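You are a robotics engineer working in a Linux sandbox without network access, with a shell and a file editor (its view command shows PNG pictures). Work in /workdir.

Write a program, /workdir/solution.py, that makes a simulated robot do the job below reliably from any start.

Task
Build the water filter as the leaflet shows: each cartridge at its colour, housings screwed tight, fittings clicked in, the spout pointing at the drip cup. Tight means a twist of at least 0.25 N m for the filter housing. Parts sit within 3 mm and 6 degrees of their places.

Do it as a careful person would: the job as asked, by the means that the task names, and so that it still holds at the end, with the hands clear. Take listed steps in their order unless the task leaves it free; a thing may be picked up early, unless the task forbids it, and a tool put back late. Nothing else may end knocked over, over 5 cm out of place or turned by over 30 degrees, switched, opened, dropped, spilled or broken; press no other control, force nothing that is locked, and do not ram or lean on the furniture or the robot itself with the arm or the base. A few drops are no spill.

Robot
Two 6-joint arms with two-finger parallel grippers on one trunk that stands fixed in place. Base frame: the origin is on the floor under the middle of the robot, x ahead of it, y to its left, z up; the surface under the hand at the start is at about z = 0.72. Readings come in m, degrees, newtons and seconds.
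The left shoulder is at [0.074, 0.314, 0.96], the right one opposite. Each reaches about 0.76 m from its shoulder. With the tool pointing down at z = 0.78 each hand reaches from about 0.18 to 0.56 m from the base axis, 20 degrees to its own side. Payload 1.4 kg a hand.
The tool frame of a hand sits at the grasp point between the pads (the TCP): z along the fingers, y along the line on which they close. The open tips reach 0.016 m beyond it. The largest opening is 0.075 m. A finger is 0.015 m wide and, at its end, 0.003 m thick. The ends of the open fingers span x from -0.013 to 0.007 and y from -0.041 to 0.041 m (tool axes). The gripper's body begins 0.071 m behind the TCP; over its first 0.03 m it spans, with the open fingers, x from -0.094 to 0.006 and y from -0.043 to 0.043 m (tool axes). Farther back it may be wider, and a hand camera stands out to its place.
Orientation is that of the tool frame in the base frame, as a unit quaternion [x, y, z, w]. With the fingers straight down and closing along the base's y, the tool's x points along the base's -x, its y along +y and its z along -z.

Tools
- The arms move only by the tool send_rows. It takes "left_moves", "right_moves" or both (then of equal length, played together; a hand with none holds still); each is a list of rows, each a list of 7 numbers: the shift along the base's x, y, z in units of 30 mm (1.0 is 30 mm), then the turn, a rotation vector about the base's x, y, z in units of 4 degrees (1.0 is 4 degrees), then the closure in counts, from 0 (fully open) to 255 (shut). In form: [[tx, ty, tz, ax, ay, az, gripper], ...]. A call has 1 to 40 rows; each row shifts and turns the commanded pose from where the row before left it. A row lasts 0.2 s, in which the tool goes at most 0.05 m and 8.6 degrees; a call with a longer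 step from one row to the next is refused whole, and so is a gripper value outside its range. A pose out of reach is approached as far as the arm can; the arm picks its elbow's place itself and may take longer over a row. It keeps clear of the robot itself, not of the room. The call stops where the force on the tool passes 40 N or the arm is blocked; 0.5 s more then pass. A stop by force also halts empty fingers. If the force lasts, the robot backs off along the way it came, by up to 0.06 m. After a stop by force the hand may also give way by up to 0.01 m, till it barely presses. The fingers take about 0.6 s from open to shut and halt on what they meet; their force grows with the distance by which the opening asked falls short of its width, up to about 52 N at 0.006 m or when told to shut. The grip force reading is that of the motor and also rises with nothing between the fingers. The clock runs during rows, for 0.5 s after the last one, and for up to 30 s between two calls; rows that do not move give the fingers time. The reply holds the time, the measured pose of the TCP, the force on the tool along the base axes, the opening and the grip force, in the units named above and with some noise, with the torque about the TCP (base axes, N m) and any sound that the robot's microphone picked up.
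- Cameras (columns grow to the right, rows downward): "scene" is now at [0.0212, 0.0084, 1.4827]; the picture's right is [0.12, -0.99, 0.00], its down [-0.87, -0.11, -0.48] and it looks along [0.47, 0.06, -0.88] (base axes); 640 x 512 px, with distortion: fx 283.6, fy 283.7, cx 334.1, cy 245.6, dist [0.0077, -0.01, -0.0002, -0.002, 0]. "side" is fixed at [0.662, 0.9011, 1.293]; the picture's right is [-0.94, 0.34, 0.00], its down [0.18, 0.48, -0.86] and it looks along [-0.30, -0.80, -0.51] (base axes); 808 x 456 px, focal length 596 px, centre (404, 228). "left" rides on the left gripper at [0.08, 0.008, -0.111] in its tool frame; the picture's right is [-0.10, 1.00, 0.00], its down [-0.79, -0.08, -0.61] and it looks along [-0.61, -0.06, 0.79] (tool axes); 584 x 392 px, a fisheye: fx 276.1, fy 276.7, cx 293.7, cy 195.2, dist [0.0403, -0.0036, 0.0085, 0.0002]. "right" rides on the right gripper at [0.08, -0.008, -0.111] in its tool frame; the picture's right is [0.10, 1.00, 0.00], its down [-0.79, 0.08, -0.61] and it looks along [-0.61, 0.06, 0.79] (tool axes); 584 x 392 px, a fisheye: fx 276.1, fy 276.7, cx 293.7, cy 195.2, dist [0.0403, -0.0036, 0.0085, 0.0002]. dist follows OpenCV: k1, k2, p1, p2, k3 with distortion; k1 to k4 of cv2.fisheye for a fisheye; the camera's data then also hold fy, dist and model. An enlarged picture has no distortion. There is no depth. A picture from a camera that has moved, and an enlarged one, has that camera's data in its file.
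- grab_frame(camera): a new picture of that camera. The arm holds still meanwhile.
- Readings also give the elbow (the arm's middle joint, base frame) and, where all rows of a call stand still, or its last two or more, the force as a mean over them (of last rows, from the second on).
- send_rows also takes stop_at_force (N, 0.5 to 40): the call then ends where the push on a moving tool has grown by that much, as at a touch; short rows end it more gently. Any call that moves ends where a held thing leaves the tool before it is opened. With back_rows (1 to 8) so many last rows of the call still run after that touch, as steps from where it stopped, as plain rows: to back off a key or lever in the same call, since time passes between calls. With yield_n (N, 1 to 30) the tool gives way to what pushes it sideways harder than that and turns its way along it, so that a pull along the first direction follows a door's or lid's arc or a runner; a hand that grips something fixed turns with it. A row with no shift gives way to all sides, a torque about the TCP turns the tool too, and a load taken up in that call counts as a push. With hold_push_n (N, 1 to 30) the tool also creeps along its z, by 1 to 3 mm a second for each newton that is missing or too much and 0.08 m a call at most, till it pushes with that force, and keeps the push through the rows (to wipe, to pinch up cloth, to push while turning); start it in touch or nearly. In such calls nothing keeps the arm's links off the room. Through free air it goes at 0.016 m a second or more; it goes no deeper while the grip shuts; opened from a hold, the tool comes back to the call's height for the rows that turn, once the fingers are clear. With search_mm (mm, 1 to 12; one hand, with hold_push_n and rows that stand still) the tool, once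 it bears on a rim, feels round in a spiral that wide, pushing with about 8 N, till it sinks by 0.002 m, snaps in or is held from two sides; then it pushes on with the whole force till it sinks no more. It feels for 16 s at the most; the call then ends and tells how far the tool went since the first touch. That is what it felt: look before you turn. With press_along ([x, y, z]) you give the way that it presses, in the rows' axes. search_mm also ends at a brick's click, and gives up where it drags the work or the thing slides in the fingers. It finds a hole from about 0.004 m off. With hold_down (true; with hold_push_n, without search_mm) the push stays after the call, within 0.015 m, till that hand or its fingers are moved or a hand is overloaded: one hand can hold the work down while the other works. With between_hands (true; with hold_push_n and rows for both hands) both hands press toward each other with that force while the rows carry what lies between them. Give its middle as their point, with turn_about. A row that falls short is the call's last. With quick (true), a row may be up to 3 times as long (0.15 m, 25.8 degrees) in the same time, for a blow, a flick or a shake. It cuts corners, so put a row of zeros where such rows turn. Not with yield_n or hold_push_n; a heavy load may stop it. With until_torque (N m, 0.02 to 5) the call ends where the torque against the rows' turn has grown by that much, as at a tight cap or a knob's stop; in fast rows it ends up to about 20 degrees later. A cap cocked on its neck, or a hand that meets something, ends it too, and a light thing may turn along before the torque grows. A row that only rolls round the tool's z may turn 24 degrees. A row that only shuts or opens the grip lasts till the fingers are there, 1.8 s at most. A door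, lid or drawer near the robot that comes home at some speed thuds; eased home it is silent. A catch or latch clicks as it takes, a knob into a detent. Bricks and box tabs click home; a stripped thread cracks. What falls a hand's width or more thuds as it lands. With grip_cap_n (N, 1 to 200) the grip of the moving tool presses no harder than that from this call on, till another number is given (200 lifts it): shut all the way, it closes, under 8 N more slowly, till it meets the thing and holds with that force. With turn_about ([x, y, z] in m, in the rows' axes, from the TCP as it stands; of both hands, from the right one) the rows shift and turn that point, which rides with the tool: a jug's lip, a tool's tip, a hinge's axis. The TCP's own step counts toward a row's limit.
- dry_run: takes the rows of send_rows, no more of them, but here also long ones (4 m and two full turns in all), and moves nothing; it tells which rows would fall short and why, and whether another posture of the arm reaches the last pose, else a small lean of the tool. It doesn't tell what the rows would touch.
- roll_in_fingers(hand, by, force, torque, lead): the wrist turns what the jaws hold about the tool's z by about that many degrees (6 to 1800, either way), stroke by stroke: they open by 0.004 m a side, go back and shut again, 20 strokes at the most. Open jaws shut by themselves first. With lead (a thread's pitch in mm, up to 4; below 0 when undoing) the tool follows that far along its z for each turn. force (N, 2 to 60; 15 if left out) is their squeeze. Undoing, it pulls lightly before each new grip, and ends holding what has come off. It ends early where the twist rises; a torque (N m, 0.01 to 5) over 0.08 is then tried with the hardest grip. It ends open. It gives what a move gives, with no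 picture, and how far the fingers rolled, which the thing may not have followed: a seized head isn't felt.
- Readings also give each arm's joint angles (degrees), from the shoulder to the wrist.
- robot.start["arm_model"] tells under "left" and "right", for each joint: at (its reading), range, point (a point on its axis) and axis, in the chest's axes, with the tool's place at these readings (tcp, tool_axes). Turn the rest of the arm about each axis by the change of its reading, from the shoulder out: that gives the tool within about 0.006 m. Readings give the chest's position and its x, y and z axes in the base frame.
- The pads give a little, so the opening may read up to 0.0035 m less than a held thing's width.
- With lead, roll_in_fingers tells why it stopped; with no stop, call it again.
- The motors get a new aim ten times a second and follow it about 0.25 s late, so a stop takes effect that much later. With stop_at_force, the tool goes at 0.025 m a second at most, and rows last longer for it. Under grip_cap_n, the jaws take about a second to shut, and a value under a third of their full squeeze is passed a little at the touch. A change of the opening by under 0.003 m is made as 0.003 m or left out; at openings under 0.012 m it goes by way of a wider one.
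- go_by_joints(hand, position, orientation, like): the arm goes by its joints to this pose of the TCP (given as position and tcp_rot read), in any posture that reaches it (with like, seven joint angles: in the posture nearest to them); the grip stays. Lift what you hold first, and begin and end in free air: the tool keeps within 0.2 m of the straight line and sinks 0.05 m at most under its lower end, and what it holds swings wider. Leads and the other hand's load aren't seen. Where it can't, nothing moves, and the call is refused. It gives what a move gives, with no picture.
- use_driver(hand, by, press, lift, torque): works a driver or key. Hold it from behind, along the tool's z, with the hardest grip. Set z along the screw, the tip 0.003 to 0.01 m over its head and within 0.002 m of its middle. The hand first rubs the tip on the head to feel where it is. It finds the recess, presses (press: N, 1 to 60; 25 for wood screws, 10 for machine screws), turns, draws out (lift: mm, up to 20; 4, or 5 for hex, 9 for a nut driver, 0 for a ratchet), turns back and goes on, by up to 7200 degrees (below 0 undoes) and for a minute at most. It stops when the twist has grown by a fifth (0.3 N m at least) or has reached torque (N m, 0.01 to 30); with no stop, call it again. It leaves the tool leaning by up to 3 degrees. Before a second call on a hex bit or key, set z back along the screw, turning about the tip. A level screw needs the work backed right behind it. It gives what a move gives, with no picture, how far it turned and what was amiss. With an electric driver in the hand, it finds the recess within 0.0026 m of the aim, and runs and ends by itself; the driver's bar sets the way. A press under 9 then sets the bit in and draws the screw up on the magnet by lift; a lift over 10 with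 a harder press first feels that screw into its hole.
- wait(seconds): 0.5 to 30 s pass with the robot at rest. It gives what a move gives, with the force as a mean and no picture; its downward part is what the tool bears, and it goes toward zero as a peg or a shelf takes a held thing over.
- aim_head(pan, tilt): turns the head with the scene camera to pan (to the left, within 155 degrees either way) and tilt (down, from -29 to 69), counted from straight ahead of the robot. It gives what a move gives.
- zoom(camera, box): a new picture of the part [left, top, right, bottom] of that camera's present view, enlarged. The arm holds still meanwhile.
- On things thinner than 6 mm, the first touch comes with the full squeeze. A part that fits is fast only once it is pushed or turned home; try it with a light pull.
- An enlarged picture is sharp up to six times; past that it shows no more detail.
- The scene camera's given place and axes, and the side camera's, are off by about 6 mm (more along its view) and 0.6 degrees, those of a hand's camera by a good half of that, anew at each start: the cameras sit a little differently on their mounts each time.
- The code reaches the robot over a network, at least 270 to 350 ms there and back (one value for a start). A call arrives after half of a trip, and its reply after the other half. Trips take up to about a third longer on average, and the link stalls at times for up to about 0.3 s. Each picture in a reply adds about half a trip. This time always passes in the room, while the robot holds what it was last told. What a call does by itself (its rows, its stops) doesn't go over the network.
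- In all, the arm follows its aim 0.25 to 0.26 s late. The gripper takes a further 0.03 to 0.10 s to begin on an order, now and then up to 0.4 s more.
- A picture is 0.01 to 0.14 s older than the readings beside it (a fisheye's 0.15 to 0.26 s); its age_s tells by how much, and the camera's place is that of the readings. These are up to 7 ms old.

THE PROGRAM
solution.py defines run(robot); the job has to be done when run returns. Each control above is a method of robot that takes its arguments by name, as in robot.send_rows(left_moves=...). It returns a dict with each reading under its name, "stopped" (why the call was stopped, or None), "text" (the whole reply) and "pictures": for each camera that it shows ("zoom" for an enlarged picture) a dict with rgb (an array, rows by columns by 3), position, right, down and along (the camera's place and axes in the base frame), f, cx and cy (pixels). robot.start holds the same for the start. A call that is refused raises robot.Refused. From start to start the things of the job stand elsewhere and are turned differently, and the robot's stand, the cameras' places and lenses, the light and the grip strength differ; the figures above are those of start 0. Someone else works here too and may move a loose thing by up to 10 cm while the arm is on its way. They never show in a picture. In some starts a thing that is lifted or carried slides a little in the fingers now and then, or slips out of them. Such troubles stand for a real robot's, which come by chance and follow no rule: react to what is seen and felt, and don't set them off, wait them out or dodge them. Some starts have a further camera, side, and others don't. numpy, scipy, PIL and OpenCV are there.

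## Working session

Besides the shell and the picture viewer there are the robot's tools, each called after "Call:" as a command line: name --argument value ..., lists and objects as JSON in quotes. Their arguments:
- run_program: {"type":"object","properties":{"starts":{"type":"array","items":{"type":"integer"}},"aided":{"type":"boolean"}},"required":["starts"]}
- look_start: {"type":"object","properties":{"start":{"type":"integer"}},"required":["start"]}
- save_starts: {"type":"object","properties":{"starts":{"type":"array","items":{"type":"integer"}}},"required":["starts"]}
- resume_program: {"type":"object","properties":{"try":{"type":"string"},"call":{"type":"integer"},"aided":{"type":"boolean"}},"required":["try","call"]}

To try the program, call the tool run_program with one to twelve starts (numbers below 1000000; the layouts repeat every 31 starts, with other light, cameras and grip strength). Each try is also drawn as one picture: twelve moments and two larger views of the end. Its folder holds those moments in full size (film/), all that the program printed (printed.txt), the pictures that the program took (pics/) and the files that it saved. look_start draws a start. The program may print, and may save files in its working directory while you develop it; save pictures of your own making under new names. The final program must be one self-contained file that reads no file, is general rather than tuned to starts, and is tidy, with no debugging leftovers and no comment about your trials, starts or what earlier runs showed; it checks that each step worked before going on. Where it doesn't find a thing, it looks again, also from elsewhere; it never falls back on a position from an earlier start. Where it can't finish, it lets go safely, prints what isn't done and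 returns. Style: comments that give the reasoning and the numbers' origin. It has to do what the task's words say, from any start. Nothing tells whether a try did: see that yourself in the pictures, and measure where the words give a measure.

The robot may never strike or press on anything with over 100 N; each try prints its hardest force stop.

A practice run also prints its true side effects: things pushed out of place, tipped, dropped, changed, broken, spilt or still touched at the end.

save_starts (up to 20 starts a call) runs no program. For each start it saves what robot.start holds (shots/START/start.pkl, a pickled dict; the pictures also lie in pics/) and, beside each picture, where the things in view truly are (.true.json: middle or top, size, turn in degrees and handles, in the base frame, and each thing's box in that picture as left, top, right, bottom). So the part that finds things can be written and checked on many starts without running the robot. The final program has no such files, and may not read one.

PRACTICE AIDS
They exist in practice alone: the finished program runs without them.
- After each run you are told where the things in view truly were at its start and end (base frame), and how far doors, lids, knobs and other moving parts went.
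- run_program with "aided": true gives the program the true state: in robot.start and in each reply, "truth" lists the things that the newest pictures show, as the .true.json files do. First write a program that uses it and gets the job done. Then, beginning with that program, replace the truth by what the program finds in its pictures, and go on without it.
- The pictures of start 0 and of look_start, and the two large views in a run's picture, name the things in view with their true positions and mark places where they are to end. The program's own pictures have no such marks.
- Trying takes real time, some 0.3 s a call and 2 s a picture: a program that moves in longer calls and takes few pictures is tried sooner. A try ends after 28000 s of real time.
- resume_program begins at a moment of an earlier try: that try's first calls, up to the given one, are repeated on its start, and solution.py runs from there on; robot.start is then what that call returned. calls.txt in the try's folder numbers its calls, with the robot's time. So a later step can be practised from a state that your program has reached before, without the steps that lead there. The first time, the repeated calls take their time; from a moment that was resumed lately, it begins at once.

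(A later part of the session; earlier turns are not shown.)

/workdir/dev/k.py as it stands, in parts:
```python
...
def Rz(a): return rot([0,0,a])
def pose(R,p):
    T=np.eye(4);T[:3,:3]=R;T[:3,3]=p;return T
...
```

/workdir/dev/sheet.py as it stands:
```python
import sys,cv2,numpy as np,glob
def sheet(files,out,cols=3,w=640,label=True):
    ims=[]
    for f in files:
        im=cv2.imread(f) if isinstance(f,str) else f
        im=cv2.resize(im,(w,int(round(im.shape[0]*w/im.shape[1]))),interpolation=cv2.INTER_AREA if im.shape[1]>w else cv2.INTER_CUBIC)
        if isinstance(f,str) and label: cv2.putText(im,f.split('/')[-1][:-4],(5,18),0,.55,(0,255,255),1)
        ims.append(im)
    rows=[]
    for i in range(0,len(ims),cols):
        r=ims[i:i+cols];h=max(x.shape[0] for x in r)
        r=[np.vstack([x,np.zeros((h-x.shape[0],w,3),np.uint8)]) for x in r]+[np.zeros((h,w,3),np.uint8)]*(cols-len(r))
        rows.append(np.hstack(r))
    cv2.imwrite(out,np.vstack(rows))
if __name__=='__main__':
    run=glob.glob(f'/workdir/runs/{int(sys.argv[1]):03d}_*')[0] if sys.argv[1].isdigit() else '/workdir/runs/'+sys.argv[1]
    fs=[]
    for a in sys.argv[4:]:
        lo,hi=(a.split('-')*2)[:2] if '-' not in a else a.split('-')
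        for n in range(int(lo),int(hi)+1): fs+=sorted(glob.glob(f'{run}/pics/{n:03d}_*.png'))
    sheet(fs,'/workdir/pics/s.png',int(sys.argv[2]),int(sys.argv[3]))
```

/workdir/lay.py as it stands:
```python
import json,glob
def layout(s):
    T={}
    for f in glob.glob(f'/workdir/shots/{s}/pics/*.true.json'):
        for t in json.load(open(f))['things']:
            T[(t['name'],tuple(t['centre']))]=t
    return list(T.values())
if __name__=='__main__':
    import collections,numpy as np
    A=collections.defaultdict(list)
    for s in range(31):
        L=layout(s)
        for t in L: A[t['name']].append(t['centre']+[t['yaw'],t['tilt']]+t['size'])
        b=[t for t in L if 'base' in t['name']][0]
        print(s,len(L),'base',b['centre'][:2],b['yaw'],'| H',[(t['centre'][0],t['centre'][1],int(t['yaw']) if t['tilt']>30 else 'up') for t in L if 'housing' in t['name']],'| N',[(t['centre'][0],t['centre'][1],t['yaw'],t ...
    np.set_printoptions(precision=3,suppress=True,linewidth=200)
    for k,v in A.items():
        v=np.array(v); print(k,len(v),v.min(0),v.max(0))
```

Call:
run_program --starts '[0,1,13]' --aided true

```text
start 0: the program ran to its end; ended at 188 s after 138 calls; force stops 0; side effects: none; picture: runs/006_start0/film.png
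truly, at the start (base frame, m): water filter base middle [0.483, 0.079, 0.75], turned -94.0 degrees; seal ring middle [0.312, 0.158, 0.734], turned -81.0 degrees; sediment cartridge middle [0.304, 0.233, 0.777], turned 176.0 degrees; spacer disc middle [0.322, -0.364, 0.725], turned -51.0 degrees; seal ring middle [0.326, 0.071, 0.734], turned -81.0 degrees; carbon cartridge middle [0.484, 0.269, 0.777], turned -87.0 degrees; spacer disc middle [0.408, -0.328, 0.725], turned 30.0 degrees; seal ring middle [0.339, -0.015, 0.734], turned -81.0 degrees; ceramic cartridge middle [0.578, 0.317, 0.777], turned 89.0 degrees; spacer disc middle [0.502, -0.12, 0.725], turned 43.0 degrees; drip cup middle [0.264, -0.138, 0.73], turned -113.0 degrees; drip grid middle [0.282, 0.417, 0.733], turned 81.0 degrees; filter housing middle [0.355, 0.361, 0.785], turned -84.0 degrees; filter housing middle [0.463, 0.343, 0.785], turned -71.0 degrees; filter housing middle [0.663, 0.407, 0.748], turned -4.0 degrees; inlet nipple middle [0.606, -0.161, 0.73], turned 82.0 degrees
truly, at the end (base frame, m): water filter base middle [0.483, 0.079, 0.75], turned -94.0 degrees; seal ring middle [0.312, 0.158, 0.734], turned -81.0 degrees; sediment cartridge middle [0.304, 0.233, 0.777], turned 176.0 degrees; spacer disc middle [0.322, -0.364, 0.725], turned -51.0 degrees; seal ring middle [0.326, 0.071, 0.734], turned -81.0 degrees; carbon cartridge middle [0.484, 0.269, 0.777], turned -87.0 degrees; spacer disc middle [0.408, -0.328, 0.725], turned 30.0 degrees; seal ring middle [0.339, -0.015, 0.734], turned -81.0 degrees; ceramic cartridge middle [0.578, 0.317, 0.777], turned 89.0 degrees; spacer disc middle [0.502, -0.12, 0.725], turned 43.0 degrees; drip cup middle [0.264, -0.138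, 0.73], turned -113.0 degrees; drip grid middle [0.282, 0.417, 0.733], turned 81.0 degrees; filter housing middle [0.355, 0.361, 0.785], turned -84.0 degrees; filter housing middle [0.463, 0.343, 0.785], turned -71.0 degrees; filter housing middle [0.663, 0.407, 0.748], turned -4.0 degrees; inlet nipple middle [0.606, -0.161, 0.73], turned 82.0 degrees

start 1: the program ran to its end; ended at 185 s after 138 calls; force stops 0; side effects: none; picture: runs/006_start1/film.png
truly, at the start (base frame, m): water filter base middle [0.418, 0.067, 0.75], turned -96.0 degrees; seal ring middle [0.215, 0.198, 0.734], turned -92.0 degrees; sediment cartridge middle [0.262, 0.275, 0.777], turned -156.0 degrees; spacer disc middle [0.254, -0.339, 0.725], turned 115.0 degrees; seal ring middle [0.212, 0.11, 0.734], turned -92.0 degrees; carbon cartridge middle [0.425, 0.289, 0.777], turned -6.0 degrees; spacer disc middle [0.517, -0.28, 0.725], turned -169.0 degrees; seal ring middle [0.21, 0.022, 0.734], turned -92.0 degrees; ceramic cartridge middle [0.605, 0.36, 0.777], turned -22.0 degrees; spacer disc middle [0.26, -0.259, 0.725], turned -177.0 degrees; drip cup middle [0.263, -0.082, 0.73], turned -63.0 degrees; drip grid middle [0.332, 0.346, 0.733], turned 8.0 degrees; filter housing middle [0.276, 0.451, 0.748], turned 134.0 degrees; filter housing middle [0.5, 0.264, 0.785], turned -84.0 degrees; filter housing middle [0.479, 0.426, 0.748], turned 38.0 degrees; inlet nipple middle [0.493, -0.258, 0.73], turned -42.0 degrees
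truly, at the end (base frame, m): water filter base middle [0.418, 0.067, 0.75], turned -96.0 degrees; seal ring middle [0.215, 0.198, 0.734], turned -92.0 degrees; sediment cartridge middle [0.262, 0.275, 0.777], turned -156.0 degrees; spacer disc middle [0.254, -0.339, 0.725], turned 115.0 degrees; seal ring middle [0.212, 0.11, 0.734], turned -92.0 degrees; carbon cartridge middle [0.425, 0.289, 0.777], turned -6.0 degrees; spacer disc middle [0.517, -0.28, 0.725], turned -169.0 degrees; seal ring middle [0.21, 0.022, 0.734], turned -92.0 degrees; ceramic cartridge middle [0.605, 0.36, 0.777], turned -22.0 degrees; spacer disc middle [0.26, -0.259, 0.725], turned -177.0 degrees; drip cup middle [0.263, -0.082, 0.73], turned -63.0 degrees; drip grid middle [0.332, 0.346, 0.733], turned 8.0 degrees; filter housing middle [0.276, 0.451, 0.748], turned 134.0 degrees; filter housing middle [0.5, 0.264, 0.785], turned -84.0 degrees; filter housing middle [0.479, 0.426, 0.748], turned 38.0 degrees; inlet nipple middle [0.493, -0.258, 0.73], turned -42.0 degrees

start 13: the program ran to its end; ended at 176 s after 138 calls; force stops 0; side effects: none; picture: runs/006_start13/film.png
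truly, at the start (base frame, m): water filter base middle [0.413, -0.031, 0.75], turned -82.0 degrees; seal ring middle [0.218, 0.054, 0.734], turned -80.0 degrees; sediment cartridge middle [0.321, 0.212, 0.777], turned 31.0 degrees; spacer disc middle [0.202, -0.355, 0.725], turned 9.0 degrees; seal ring middle [0.233, -0.033, 0.734], turned -80.0 degrees; carbon cartridge middle [0.462, 0.227, 0.777], turned 70.0 degrees; spacer disc middle [0.503, -0.458, 0.725], turned -56.0 degrees; seal ring middle [0.249, -0.119, 0.734], turned -80.0 degrees; ceramic cartridge middle [0.583, 0.242, 0.777], turned 74.0 degrees; spacer disc middle [0.523, -0.31, 0.725], turned -86.0 degrees; drip cup middle [0.216, -0.218, 0.73], turned 6.0 degrees; drip grid middle [0.227, 0.182, 0.733], turned 84.0 degrees; filter housing middle [0.27, 0.309, 0.748], turned 163.0 degrees; filter housing middle [0.397, 0.339, 0.748], turned 33.0 degrees; filter housing middle [0.529, 0.342, 0.748], turned 152.0 degrees; inlet nipple middle [0.329, -0.198, 0.73], turned 171.0 degrees
truly, at the end (base frame, m): water filter base middle [0.413, -0.031, 0.75], turned -82.0 degrees; seal ring middle [0.218, 0.054, 0.734], turned -80.0 degrees; sediment cartridge middle [0.321, 0.212, 0.777], turned 31.0 degrees; spacer disc middle [0.202, -0.355, 0.725], turned 9.0 degrees; seal ring middle [0.233, -0.033, 0.734], turned -80.0 degrees; carbon cartridge middle [0.462, 0.227, 0.777], turned 70.0 degrees; spacer disc middle [0.503, -0.458, 0.725], turned -56.0 degrees; seal ring middle [0.249, -0.119, 0.734], turned -80.0 degrees; ceramic cartridge middle [0.583, 0.242, 0.777], turned 74.0 degrees; spacer disc middle [0.523, -0.31, 0.725], turned -86.0 degrees; drip cup middle [0.216, -0.218,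 0.73], turned 6.0 degrees; drip grid middle [0.227, 0.182, 0.733], turned 84.0 degrees; filter housing middle [0.27, 0.309, 0.748], turned 163.0 degrees; filter housing middle [0.397, 0.339, 0.748], turned 33.0 degrees; filter housing middle [0.529, 0.342, 0.748], turned 152.0 degrees; inlet nipple middle [0.329, -0.198, 0.73], turned 171.0 degrees
```

```bash
cd /workdir; ls -la --time-style=full-iso runs/*/shot001.pkl runs/*/shot046.pkl
```

```text
-rw-r--r-- 1 agent agent  989619 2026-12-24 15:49:35.127590260 +0000 runs/006_start0/shot001.pkl
-rw-r--r-- 1 agent agent 1030088 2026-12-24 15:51:45.538438607 +0000 runs/006_start0/shot046.pkl
-rw-r--r-- 1 agent agent  989554 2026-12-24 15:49:31.817315277 +0000 runs/006_start1/shot001.pkl
-rw-r--r-- 1 agent agent 1030025 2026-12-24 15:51:39.391308333 +0000 runs/006_start1/shot046.pkl
-rw-r--r-- 1 agent agent  989624 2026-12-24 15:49:34.123774540 +0000 runs/006_start13/shot001.pkl
-rw-r--r-- 1 agent agent 1030087 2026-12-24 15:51:36.724317942 +0000 runs/006_start13/shot046.pkl
```

```bash
cd /workdir; cat > /tmp/t.py <<'E'
import sys;sys.path.insert(0,'/workdir/dev')
from k import *
import json
def cam(f):
    p=json.load(open(f));return {k:np.array(v) if isinstance(v,list) else v for k,v in p.items()}
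def ray(p,u):
    d=p['right']*(u[0]-p['cx'])/p['f']+p['down']*(u[1]-p['cy'])/p['f']+p['along'];return p['position'],d
Ti=np.linalg.inv(pose(Rz(np.radians(-94)),[.483,.079,.72]))
p=cam('runs/004_start0/pics/008_zoom.json')
def at(u,h):
    o,d=ray(p,u);X=o+d*(0.72+h-o[2])/d[2];return (Ti@np.r_[X,1])[:3]*1000
for n,u,h in [('deck bl',(108,89),.036),('deck br',(624,174),.036),('deck fl',(58,236),.036),('deck fr',(598,332),.036),('shelf fl',(29,364),.012),('shelf fr',(580,460),.012),('shelf bl',(60,267),.012),('shelf br',(593,360),.012),
 ('lab1',(117,222),.036),('lab1',(207,238),.036),('lab1',(203,258),.036),('lab1',(110,242),.036),('lab3',(455,281),.036),('lab3',(547,317),.036),
 ('post1',(174,149),.06),('post2',(344,177),.06),('post3',(515,206),.06),('col2 L',(298,182),.052),('col2 R',(390,194),.052),
 ('s1',(92,301),.028),('s2',(402,343),.042),('s3',(536,378),.028),('s2L',(379,342),.042),('s2R',(425,346),.042),('fr',(171,281),.017),('fr',(335,310),.017),('fr',(312,408),.017),('fr',(143,377),.017)]:
    print(n,at(u,h).round(1))
E
python3 /tmp/t.py; python3 -c "
import sys;sys.path.insert(0,'dev')
from sheet import *
import pickle
sheet([pickle.load(open(f'runs/006_start{s}/shot{n:03d}.pkl','rb'))['pic']['rgb'][...,::-1] for s,n in ((0,3),(0,4),(0,30),(1,5),(1,30),(13,30))],'pics/s.png',3,584)"
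```

```text
deck bl [-140.    88.7   36. ]
deck br [141.2  86.7  36. ]
deck fl [-140.3   -8.6   36. ]
deck fr [139.9 -11.9  36. ]
shelf fl [-141.3  -72.2   12. ]
shelf fr [141.6 -72.   12. ]
shelf bl [-141.9  -12.6   12. ]
shelf br [140.7 -14.2  12. ]
lab1 [-112.8    5.6   36. ]
lab1 [-64.7   5.   36. ]
lab1 [-63.9  -7.3  36. ]
lab1 [-113.1   -7.    36. ]
lab3 [64.9  4.  36. ]
lab3 [113.7  -8.1  36. ]
post1 [-88.6  39.7  60. ]
post2 [ 0.5 39.4 60. ]
post3 [88.4 38.6 60. ]
col2 L [-23.3  37.4  52. ]
col2 R [24.5 39.2 52. ]
s1 [-115.1  -38.7   28. ]
s2 [ 45.5 -40.5  42. ]
s3 [113.4 -39.3  28. ]
s2L [ 34.3 -42.1  42. ]
s2R [ 56.9 -40.   42. ]
fr [-81.2 -12.7  17. ]
fr [  6.1 -13.4  17. ]
fr [  6.2 -71.7  17. ]
fr [-81.1 -70.9  17. ]
```

View /workdir/pics/s.png

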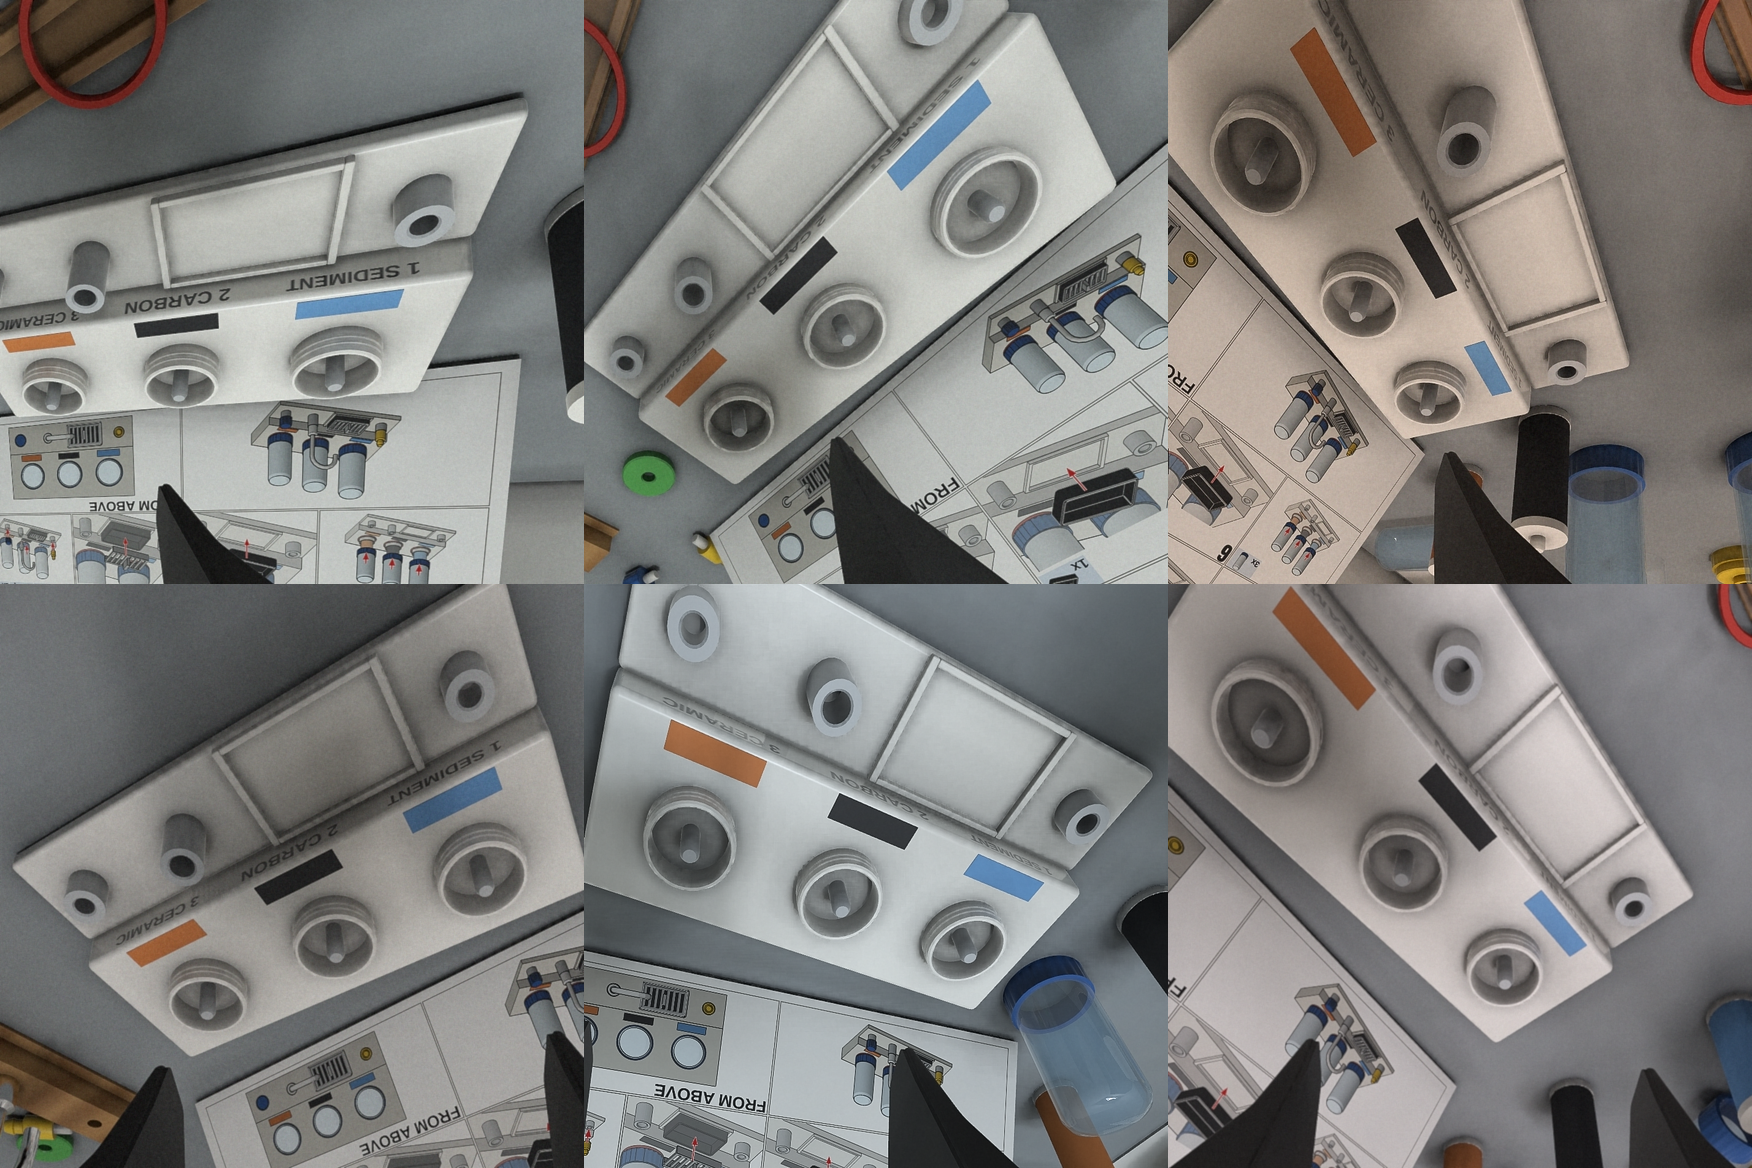

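```bash
mkdir -p /workdir/src; cd /workdir; cat > src/a_geom.py <<'E'
import cv2
import numpy as np
from scipy.spatial.transform import Rotation

MM = 0.001
DEG = np.pi / 180
X, Y, Z = np.eye(3)


def rot(vector):
    """Rotation matrix of a rotation vector."""
    return cv2.Rodrigues(np.asarray(vector, float))[0]


def rotvec(R):
    return Rotation.from_matrix(R).as_rotvec()


def pose(R=None, p=(0, 0, 0)):
    T = np.eye(4)
    if R is not None:
        T[:3, :3] = R
    T[:3, 3] = p
    return T


def inv(T):
    return pose(T[:3, :3].T, -T[:3, :3].T @ T[:3, 3])


def apply(T, points):
    return np.asarray(points, float) @ T[:3, :3].T + T[:3, 3]


def shifted(T, d):
    return pose(T[:3, :3], T[:3, 3] + d)


def turned(T, vector, about):
    """T turned by a rotation vector about a point."""
    R = rot(vector)
    return pose(R @ T[:3, :3], about + R @ (T[:3, 3] - about))


def nudged(T, d):
    """T shifted by d[:3] and turned about its own origin by d[3:]."""
    return pose(rot(d[3:]) @ T[:3, :3], T[:3, 3] + d[:3])


def difference(A, B):
    """The nudge that takes B to A."""
    return np.r_[A[:3, 3] - B[:3, 3], rotvec(A[:3, :3] @ B[:3, :3].T)]


def norm(v):
    return float(np.linalg.norm(v))


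def unit(v):
    v = np.asarray(v, float)
    return v / np.maximum(np.linalg.norm(v, axis=-1, keepdims=True), 1e-12)


def swing(a, b):
    """The shortest rotation vector that takes direction a to direction b."""
    axis = np.cross(a, b)
    return unit(axis) * np.arctan2(norm(axis), np.dot(a, b))


def wrap(angle, period=2 * np.pi):
    return (angle + period / 2) % period - period / 2


def heading(v):
    return float(np.arctan2(v[1], v[0]))


def skew(v):
    return np.array([[0, -v[2], v[1]], [v[2], 0, -v[0]], [-v[1], v[0], 0]])


def spread(shift, turn):
    """Covariance of a nudge from standard deviations (one each, or one per axis)."""
    return np.diag(np.r_[np.ones(3) * shift, np.ones(3) * turn] ** 2 + 1e-14)
E
cat > src/c_fit.py <<'E'
from a_geom import *

# ----------------------------------------------------------------------------------------------
# Fitting a known shape to the edges in a picture
# ----------------------------------------------------------------------------------------------
# Edges are looked for in log RGB, where a step is the same under any light or colour cast. Each
# edge of a shape names the mix of channels that is higher on its inner side; ANY takes both signs.
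NONE, ANY, BRIGHT, DARK, BLUE, RED, ORANGE, GREEN, YELLOW = range(9)
MIXES = np.array([[0, 0, 0], [1 / 3, 1 / 3, 1 / 3], [1 / 3, 1 / 3, 1 / 3], [-1 / 3, -1 / 3, -1 / 3],
                  [-1, 0, 1], [1, -1, 0], [1, 0, -1], [-.5, 1, -.5], [.5, .5, -1]], np.float32)
HALF_STEP = 0.15    # a step of this height counts half as much as a perfect one


class Shape:
    """Edges and solids of a thing in its own frame; all lengths are given in mm."""

    def __init__(self, spacing=3.0):
        self.spacing = spacing
        self.rows = []      # point, tangent, inner side, two face normals, mix as outline / as crease
        self.flanks = []    # rings on round walls: their outline depends on the viewpoint
        self.boxes = []
        self.drums = []

    def edge(self, points, tangent, inner, face1, face2, outline, crease):
        columns = [np.broadcast_to(np.asarray(a, float), points.shape)
                   for a in (points * MM, tangent, inner, face1, face2)]
        self.rows.append(np.hstack(columns + [np.tile([outline, crease], (len(points), 1))]))

    def line(self, p, q, face1, face2, outline, crease=NONE, inner=None, count=None):
        p, q = np.array(p, float), np.array(q, float)
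        n = count or max(2, int(round(norm(q - p) / self.spacing)))
        points = p + (np.arange(n)[:, None] + 0.5) / n * (q - p)
        inner = -(np.array(face1) + face2) if inner is None else inner
        self.edge(points, unit(q - p), inner, face1, face2, outline, crease)

    def patch(self, x0, x1, y0, y1, z, mix):
        """A coloured rectangle on a level face."""
        for p, q, inner in (((x0, y0), (x1, y0), Y), ((x0, y1), (x1, y1), -Y),
                            ((x0, y0), (x0, y1), X), ((x1, y0), (x1, y1), -X)):
            self.line((*p, z), (*q, z), Z, Z, NONE, mix, inner)

    def circle(self, x, y, z, r, cap, wall, outline, crease=NONE, inner=None, count=None):
        """Where a cap (normal cap * z) meets a round wall (normal wall * radius). Without a cap it
        is a band on the wall. inner = (radial, axial) points to the side of the named colour."""
        n = count or max(12, int(round(2 * np.pi * r / self.spacing)))
        a = (np.arange(n) + 0.5) * 2 * np.pi / n
        radial = np.stack([np.cos(a), np.sin(a), 0 * a], 1)
        inner = inner or (-wall, -cap)
        self.edge([x, y, z] + r * radial, np.cross(Z, radial), inner[0] * radial + inner[1] * Z,
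                  cap * Z if cap else wall * radial, wall * radial, outline, crease)

    def flank(self, x, y, r, z0, z1, mix, count=None):
        n = count or max(2, int(round((z1 - z0) / self.spacing)))
        for z in z0 + (np.arange(n) + 0.5) / n * (z1 - z0):
            self.flanks.append([x * MM, y * MM, z * MM, 0, 0, 1, r * MM, mix])

    def box(self, low, high):
        self.boxes.append(np.array([low, high], float) * MM)

    def drum(self, x, y, r, z0, z1, hollow=False):
        self.drums.append((x * MM, y * MM, r * MM, z0 * MM, z1 * MM, hollow))

    def close(self):
        self.rows = np.vstack(self.rows) if self.rows else np.zeros((0, 17))
        self.flanks = np.array(self.flanks).reshape(-1, 8)
        return self

    def hides(self, eye, points, grow):
        """Which points lie behind the solids, grown by `grow`, as seen from the eye (own frame)."""
        d = points - eye
        d = np.where(np.abs(d) < 1e-9, 1e-9, d)
        hidden = np.zeros(len(points), bool)
        for low, high in self.boxes:
            t0, t1 = (low - grow - eye) / d, (high + grow - eye) / d
            enter, leave = np.minimum(t0, t1).max(1), np.maximum(t0, t1).min(1)
            hidden |= (enter < leave) & (enter < 1) & (leave > 0)
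        a = d[:, 0] ** 2 + d[:, 1] ** 2
        for x, y, r, z0, z1, hollow in self.drums:
            ox, oy = eye[0] - x, eye[1] - y
            b = ox * d[:, 0] + oy * d[:, 1]
            square = b * b - a * (ox * ox + oy * oy - (r + grow) ** 2)
            root = np.sqrt(np.maximum(square, 0))
            t0, t1 = (-b - root) / a, (-b + root) / a
            s0, s1 = (z0 - grow - eye[2]) / d[:, 2], (z1 + grow - eye[2]) / d[:, 2]
            s0, s1 = np.maximum(np.minimum(s0, s1), 0), np.minimum(np.maximum(s0, s1), 1)
            if hollow:
                hidden |= (square > 0) & (((t0 > s0) & (t0 < s1)) | ((t1 > s0) & (t1 < s1)))
            else:
                hidden |= (square > 0) & (np.maximum(t0, s0) < np.minimum(t1, s1))
        return hidden

    def seen_from(self, eye):
        """Points, tangents, inner sides and mixes of the edges, and which of them face the eye."""
        rows = self.rows
        toward = unit(eye - rows[:, :3])
        facing = [(toward * rows[:, k:k + 3]).sum(1) for k in (9, 12)]
        both = (facing[0] > 0.12) & (facing[1] > 0.12)
        one = facing[0] * facing[1] < 0
        mix = np.where(both, rows[:, 16], np.where(one, rows[:, 15], NONE))
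        parts = [(rows[:, :3], rows[:, 3:6], rows[:, 6:9], mix)]
        if len(self.flanks):
            centre, axis, r, mix = np.split(self.flanks, [3, 6, 7], axis=1)
            across = eye - centre
            across -= axis * (across * axis).sum(1, keepdims=True)
            cosine = np.minimum(r / np.linalg.norm(across, axis=1, keepdims=True), 1)
            across = unit(across)
            for side in (1, -1):
                out = across * cosine + side * np.cross(axis, across) * np.sqrt(1 - cosine ** 2)
                parts.append((centre + r * out, axis, -out, mix[:, 0]))
        points, tangents, inner, mix = (np.concatenate(c) for c in zip(*parts))
        shown = (mix != NONE) & ~self.hides(eye, points, -0.5 * MM)
        return points, tangents, inner, mix.astype(int), shown


class View:
    """An undistorted picture and the pose (right, down, along) of its camera."""

    def __init__(self, picture, T):
        self.rgb = picture["rgb"]
        self.f = picture["f"]
        self.centre = np.array([picture["cx"], picture["cy"]]) - 0.5
        self.size = np.array(self.rgb.shape[1::-1])
        self.T = T
        self.covers = []    # (shape, pose, margin) of what may stand in front of other things
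        self.log = np.log(self.rgb.astype(np.float32) + 12)     # the offset tames noise in the dark
        self.slopes = {}

    @property
    def eye(self):
        return self.T[:3, 3]

    def project(self, points):
        c = (np.asarray(points, float) - self.eye) @ self.T[:3, :3]
        return c[..., :2] / np.maximum(c[..., 2:], 1e-3) * self.f + self.centre

    def rays(self, pixels):
        xy = (np.asarray(pixels, float) - self.centre) / self.f
        return np.concatenate([xy, np.ones_like(xy[..., :1])], -1) @ self.T[:3, :3].T

    def at_height(self, pixels, z):
        d = self.rays(pixels)
        return self.eye + d * (z - self.eye[2]) / np.minimum(d[..., 2:], -0.02)

    def shows(self, points, margin=2):
        """Which points lie in the picture with nothing known in front of them."""
        u = self.project(points)
        shown = np.all((u > margin) & (u < self.size - 1 - margin), axis=1)
        for shape, T, grow in self.covers:
            back = inv(T)
            shown[shown] = ~shape.hides(apply(back, self.eye), apply(back, points[shown]), grow)
        return shown

    def slope(self, level):
        """Gradients at a level of the image pyramid, scaled to read as the height of a step."""
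        if level not in self.slopes:
            image = self.log
            for _ in range(level):
                image = cv2.pyrDown(image)
            image = cv2.GaussianBlur(image, (0, 0), 0.8)
            self.slopes[level] = [cv2.Sobel(image, -1, i, 1 - i, scale=0.4) for i in (1, 0)]
        return self.slopes[level]


class Outline:
    """The edges of a shape as a view should show them, and how a nudge of the shape moves them."""

    def __init__(self, view, shape, T, most=400):
        points, tangents, inner, mix, shown = shape.seen_from(apply(inv(T), view.eye))
        points = apply(T, points)
        self.possible = int(shown.sum())
        shown[shown] = view.shows(points[shown])
        self.index = np.flatnonzero(shown)
        self.count = len(self.index)
        if self.count > most:
            self.index = self.index[np.linspace(0, self.count - 1, most).astype(int)]
        points, self.mix = points[self.index], mix[self.index]
        self.view = view
        self.pixels = view.project(points)
        R = view.T[:3, :3]
        depth = (points - view.eye) @ R[:, 2]
        xy = (self.pixels - view.centre) / view.f
        move = (R.T[None, :2] - xy[:, :, None] * R[:, 2]) * (view.f / depth)[:, None, None]
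        along, inward = (np.einsum("nij,nj->ni", move, v[self.index] @ T[:3, :3].T)
                         for v in (tangents, inner))
        normal = unit(along)[:, ::-1] * [1, -1]
        self.normal = normal * np.where((normal * inward).sum(1) < 0, -1, 1)[:, None]
        self.motion = np.concatenate([move, np.cross((points - T[:3, 3])[:, None], move)], 2)

    def steps(self, pixels, level):
        """Height of the expected step at the given places (one row of them for each edge point)."""
        grid = (pixels / 2 ** level).astype(np.float32)
        mixes = MIXES[self.mix]
        step = sum(np.einsum("nkc,nc->nk", cv2.remap(g, grid, None, cv2.INTER_LINEAR),
                             mixes * self.normal[:, i:i + 1].astype(np.float32))
                   for i, g in enumerate(self.view.slope(level)))
        return np.where((self.mix == ANY)[:, None], np.abs(step), np.maximum(step, 0))

    def match(self, reach):
        """Distance to the best edge across each edge point, and how clear that edge is."""
        level = int(np.clip(np.log2(reach / 4), 0, 3))
        offsets = np.linspace(-reach - 2 ** level, reach + 2 ** level, 25)
        step = self.steps(self.pixels[:, None] + offsets[:, None] * self.normal[:, None], level)
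        peak = (step[:, 1:-1] >= step[:, :-2]) & (step[:, 1:-1] > step[:, 2:])
        clear = step[:, 1:-1] / (step[:, 1:-1] + HALF_STEP) * peak
        k = np.argmax(clear * np.exp(-(offsets[1:-1] / reach) ** 2), axis=1)
        n = np.arange(len(k))
        left, top, right = step[n, k], step[n, k + 1], step[n, k + 2]
        between = np.clip(0.5 * (left - right) / np.minimum(left - 2 * top + right, -1e-6), -1, 1)
        return offsets[k + 1] + between * (offsets[1] - offsets[0]), clear[n, k]


class Fit:
    """A fitted pose T with its covariance; `support` is the share of edges found where it puts them."""

    def __init__(self, T, cov, support=0.0, count=0, share=0.0):
        self.T, self.cov, self.support, self.count, self.share = T, cov, support, count, share


def search(view, shape, T, cov):
    """Coarse stage of a fit: random nudges drawn ever closer round the best ones so far."""
    draw = np.random.default_rng(0)
    prior, information = T, np.linalg.inv(cov)
    for _ in range(7):
        outline = Outline(view, shape, T, most=120)
        if outline.count < 8:
            break
        width = np.sqrt(np.einsum("nia,ab,nib->", outline.motion, cov, outline.motion) / len(outline.mix))
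        if width < 1.5:
            break
        nudges = draw.standard_normal((500, 6)) @ np.linalg.cholesky(cov).T
        nudges[0] = 0
        pixels = outline.pixels[:, None] + (outline.motion @ nudges.T).transpose(0, 2, 1)
        step = outline.steps(pixels, int(np.clip(np.log2(width / 3), 0, 3)))
        total = nudges + difference(T, prior)
        score = (step / (step + 2 * HALF_STEP)).mean(0) - 0.002 * ((total @ information) * total).sum(1)
        best = nudges[np.argsort(-score)[:12]]
        T = nudged(T, best[:3].mean(0))
        cov = 0.2 * cov + 0.8 * np.cov(best.T)
    return T


def fit(view, shape, T, cov, coarse=True):
    """The pose near T (uncertain by cov) at which the shape's edges meet those of the picture."""
    prior, information = T, np.linalg.inv(cov)
    if coarse:
        T = search(view, shape, T, cov)
    for reach in (6, 4, 3, 2, 2):
        outline = Outline(view, shape, T)
        if outline.count < 8:
            return Fit(prior, cov)
        gap, clear = outline.match(reach)
        J = np.einsum("ni,nia->na", outline.normal, outline.motion)
        away = difference(T, prior)
        d = np.zeros(6)
        for _ in range(4):
            # Neighbouring points err together, so all of them count as about 60 readings to 0.5 px.
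            weight = clear / (1 + ((gap - J @ d) / (0.35 * reach)) ** 2) * min(1, 60 / len(gap)) / 0.25
            total = (J.T * weight) @ J + information
            d = np.linalg.solve(total, (J.T * weight) @ gap - information @ away)
        T = nudged(T, d)
    found = (np.abs(gap - J @ d) < 1.2) & (clear > 0.25)
    return Fit(T, np.linalg.inv(total), float(found.mean()), outline.count, outline.count / outline.possible)
E
cat > dev/util.py <<'E'
import sys,pickle,glob,time
sys.path[:0]=['/workdir/src','/workdir/dev']
from c_fit import *
from sheet import sheet
import k as K
np.set_printoptions(precision=3,suppress=True,linewidth=200)
def campose(p): 
    R=np.array([p['right'],p['down'],p['along']]).T;u,_,v=np.linalg.svd(R);return pose(u@v,p['position'])
def draw(view,items,scale=1,crop=None):
    im=cv2.resize(view.rgb[...,::-1].copy(),None,fx=scale,fy=scale,interpolation=cv2.INTER_CUBIC)
    for it in items:
        shape,T=it[:2]
        o=Outline(view,shape,T,most=2000)
        if o.count==0: continue
        gap,clear=o.match(2)
        for u,g,c in zip(o.pixels,gap,clear):
            col=it[2] if len(it)>2 else (0,255,0) if abs(g)<1.2 and c>.25 else (255,0,255)
            cv2.circle(im,tuple((((u+.5)*scale-.5)*16).astype(int).tolist()),14,col,-1,cv2.LINE_AA,4)
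    if crop is not None:
        u=np.vstack([Outline(view,it[0],it[1]).pixels for it in items])*scale
        if len(u):
            c=(u.min(0)+u.max(0))/2;h=(u.max(0)-u.min(0)).max()/2*crop+8
            im=cv2.getRectSubPix(im,(int(2*h),int(2*h)),(float(int(c[0]))+.5,float(int(c[1]))+.5))
    return im
def bundle(make,params,obs,rounds=(8,6,4,3,2,2),fixed=(),verbose=True):
    "obs: list of [view,T,cov]; fits shape params (dict) and poses"
    names=[k for k in params if k not in fixed];params=dict(params);priors=[o[1] for o in obs]
    for reach in rounds:
        shape=make(params);alts=[make({**params,k:params[k]+0.02}) for k in names]
        H=np.eye(len(names))*0.05;g=np.zeros(len(names));sup=[]
        for o,T0 in zip(obs,priors):
            view,T,cov=o[:3];info=np.linalg.inv(cov)
            for it in range(2):
                ol=Outline(view,shape,T,most=3000);gap,clear=ol.match(reach)
                J=np.einsum('ni,nia->na',ol.normal,ol.motion);w=clear/(1+(gap/(.35*reach))**2)
                A=(J.T*w)@J+info;d=np.linalg.solve(A,(J.T*w)@gap-info@difference(T,T0))
                if it==0: T=nudged(T,d)
            eye=apply(inv(T),view.eye)
            Jp=np.stack([((view.project(apply(T,a.seen_from(eye)[0][ol.index]))-ol.pixels)*ol.normal).sum(1)/0.02 for a in alts],1)
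            Bm=(J.T*w)@Jp;H+=(Jp.T*w)@Jp-Bm.T@np.linalg.solve(A,Bm);g+=(Jp.T*w)@gap-Bm.T@d
            o[1]=nudged(T,d);sup.append(((np.abs(gap)<1.2)&(clear>.25)).mean())
        dp=np.linalg.solve(H,g)
        for k_,x in zip(names,dp): params[k_]+=float(x)
        if verbose: print(reach,np.mean(sup).round(3),np.min(sup).round(2),{k:round(v,2) for k,v in params.items()} if reach==rounds[-1] else '')
    return params
def truthpose(t,zoff=None):
    R=rot(Z*t['yaw']*DEG)@rot(X*t['tilt']*DEG);return pose(R,np.array(t['centre'])-R@[0,0,t['size'][2]/2])
E
cat > dev/fitbase.py <<'E'
from util import *
P=dict(deck=36,shelf=12,step=-20,lx=88,lw=24,ly0=-15.5,ly1=-3,cx=88,cy=31,cz=52,ro=22.5,ri=20,post=60,pr=3.7,sy=-48,s1=-114,s2=45,s3=114,h1=28,h2=42,so=11,si=5.3,fx0=-81,fx1=6,fy0=-79,fy1=-21,fz=17,L=139.5,W=79.5)
def make(p):
    s=Shape()
    for x,m in ((-1,BLUE),(0,DARK),(1,ORANGE)):
        x0,x1=x*p['lx']-p['lw'],x*p['lx']+p['lw']
        for a,b,inner,n in (((x0,p['ly0']),(x1,p['ly0']),Y,16),((x0,p['ly1']),(x1,p['ly1']),-Y,16),((x0,p['ly0']),(x0,p['ly1']),X,6),((x1,p['ly0']),(x1,p['ly1']),-X,6)):
            s.line((*a,p['deck']),(*b,p['deck']),Z,Z,NONE,m,inner,count=n)
        c=x*p['cx'],p['cy']
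        s.circle(*c,p['cz'],p['ri'],1,-1,BRIGHT,BRIGHT,count=40)
        s.circle(*c,p['cz'],p['ro'],1,1,ANY,NONE,count=40)
        s.circle(*c,p['post'],p['pr'],1,1,NONE,BRIGHT,count=10)
        s.drum(*c,p['ro']-1,p['deck'],p['cz'],True);s.drum(*c,5,p['deck'],p['post']-1.5)
    for x,h in ((p['s1'],p['h1']),(p['s2'],p['h2']),(p['s3'],p['h1'])):
        s.circle(x,p['sy'],h,p['si'],1,-1,BRIGHT,BRIGHT,count=16)
        s.circle(x,p['sy'],h,p['so'],1,1,ANY,BRIGHT,count=24)
        s.flank(x,p['sy'],p['so'],p['shelf']+3,h,DARK,count=5)
        s.drum(x,p['sy'],p['so'],p['shelf'],h)
    L,W=p['L'],p['W']
    s.line((-135,W,p['deck']-.6),(135,W,p['deck']-.6),Z,Y,BRIGHT,count=40)
    s.line((-135,-W,p['shelf']-.6),(135,-W,p['shelf']-.6),Z,-Y,BRIGHT,BRIGHT,inner=Y,count=40)
    for k in (1,-1):
        s.line((k*L,-15,p['deck']-.6),(k*L,75,p['deck']-.6),Z,k*X,BRIGHT,count=20)
        s.line((k*L,-75,p['shelf']-.6),(k*L,-25,p['shelf']-.6),Z,k*X,BRIGHT,count=12)
    s.box((-138,p['step'],0),(138,78,p['deck']));s.box((-138,-78,0),(138,0,p['shelf']-1))
    return s.close()
if __name__=='__main__':
    obs=[];shape=make(P);t0=time.time();meta=[]
    for f in sorted(glob.glob('/workdir/runs/006_*/shot*.pkl')):
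        d=pickle.load(open(f,'rb'));v=View(d['pic'],campose(d['pic']))
        run=f.split('/')[-2];s=run.split('start')[1]
        from lay import layout
        T=truthpose([t for t in layout(s) if 'base' in t['name']][0])
        cov=spread(12*MM,2*DEG) if d['cam'] in K.SIDE else spread(8*MM,.7*DEG)
        r=fit(v,shape,T,cov)
        if r.support<.4: r=max(r,fit(v,shape,r.T,cov),key=lambda r:r.support)
        obs.append([v,r.T,cov*4]);meta.append((f,T,r.support))
    print(time.time()-t0,np.array([m[2] for m in meta]).round(2))
    pickle.dump(([o[1] for o in obs],meta),open('/tmp/base0.pkl','wb'))
    sheet([draw(o[0],[(shape,o[1])],1.2) for o in [obs[i] for i in (0,3,4,30,60,125)]],'/workdir/pics/s.png',3,660)
E
cp lay.py dev/; cd dev; python3 fitbase.py
```

```text
5.512057781219482 [0.74 0.55 0.7  0.69 0.7  0.65 0.74 0.63 0.73 0.68 0.68 0.66 0.7  0.69 0.68 0.66 0.68 0.66 0.72 0.68 0.71 0.63 0.62 0.7  0.64 0.68 0.75 0.69 0.71 0.72 0.67 0.68 0.7  0.71 0.68 0.73 0.65 0.68 0.64
 0.71 0.71 0.64 0.73 0.71 0.68 0.72 0.71 0.63 0.62 0.62 0.68 0.66 0.65 0.7  0.68 0.68 0.71 0.68 0.6  0.71 0.72 0.73 0.74 0.67 0.66 0.67 0.64 0.72 0.7  0.68 0.66 0.68 0.67 0.71 0.7  0.65 0.68 0.68
 0.66 0.7  0.62 0.67 0.7  0.66 0.68 0.69 0.67 0.71 0.64 0.66 0.7  0.66 0.7  0.61 0.66 0.68 0.68 0.68 0.58 0.64 0.62 0.65 0.66 0.62 0.72 0.66 0.74 0.68 0.66 0.65 0.61 0.63 0.59 0.58 0.68 0.6  0.68
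 0.7  0.64 0.66 0.74 0.65 0.66 0.64 0.66 0.65 0.65 0.72 0.64 0.62 0.66 0.66 0.71 0.61 0.74 0.7  0.63 0.7 ]
```

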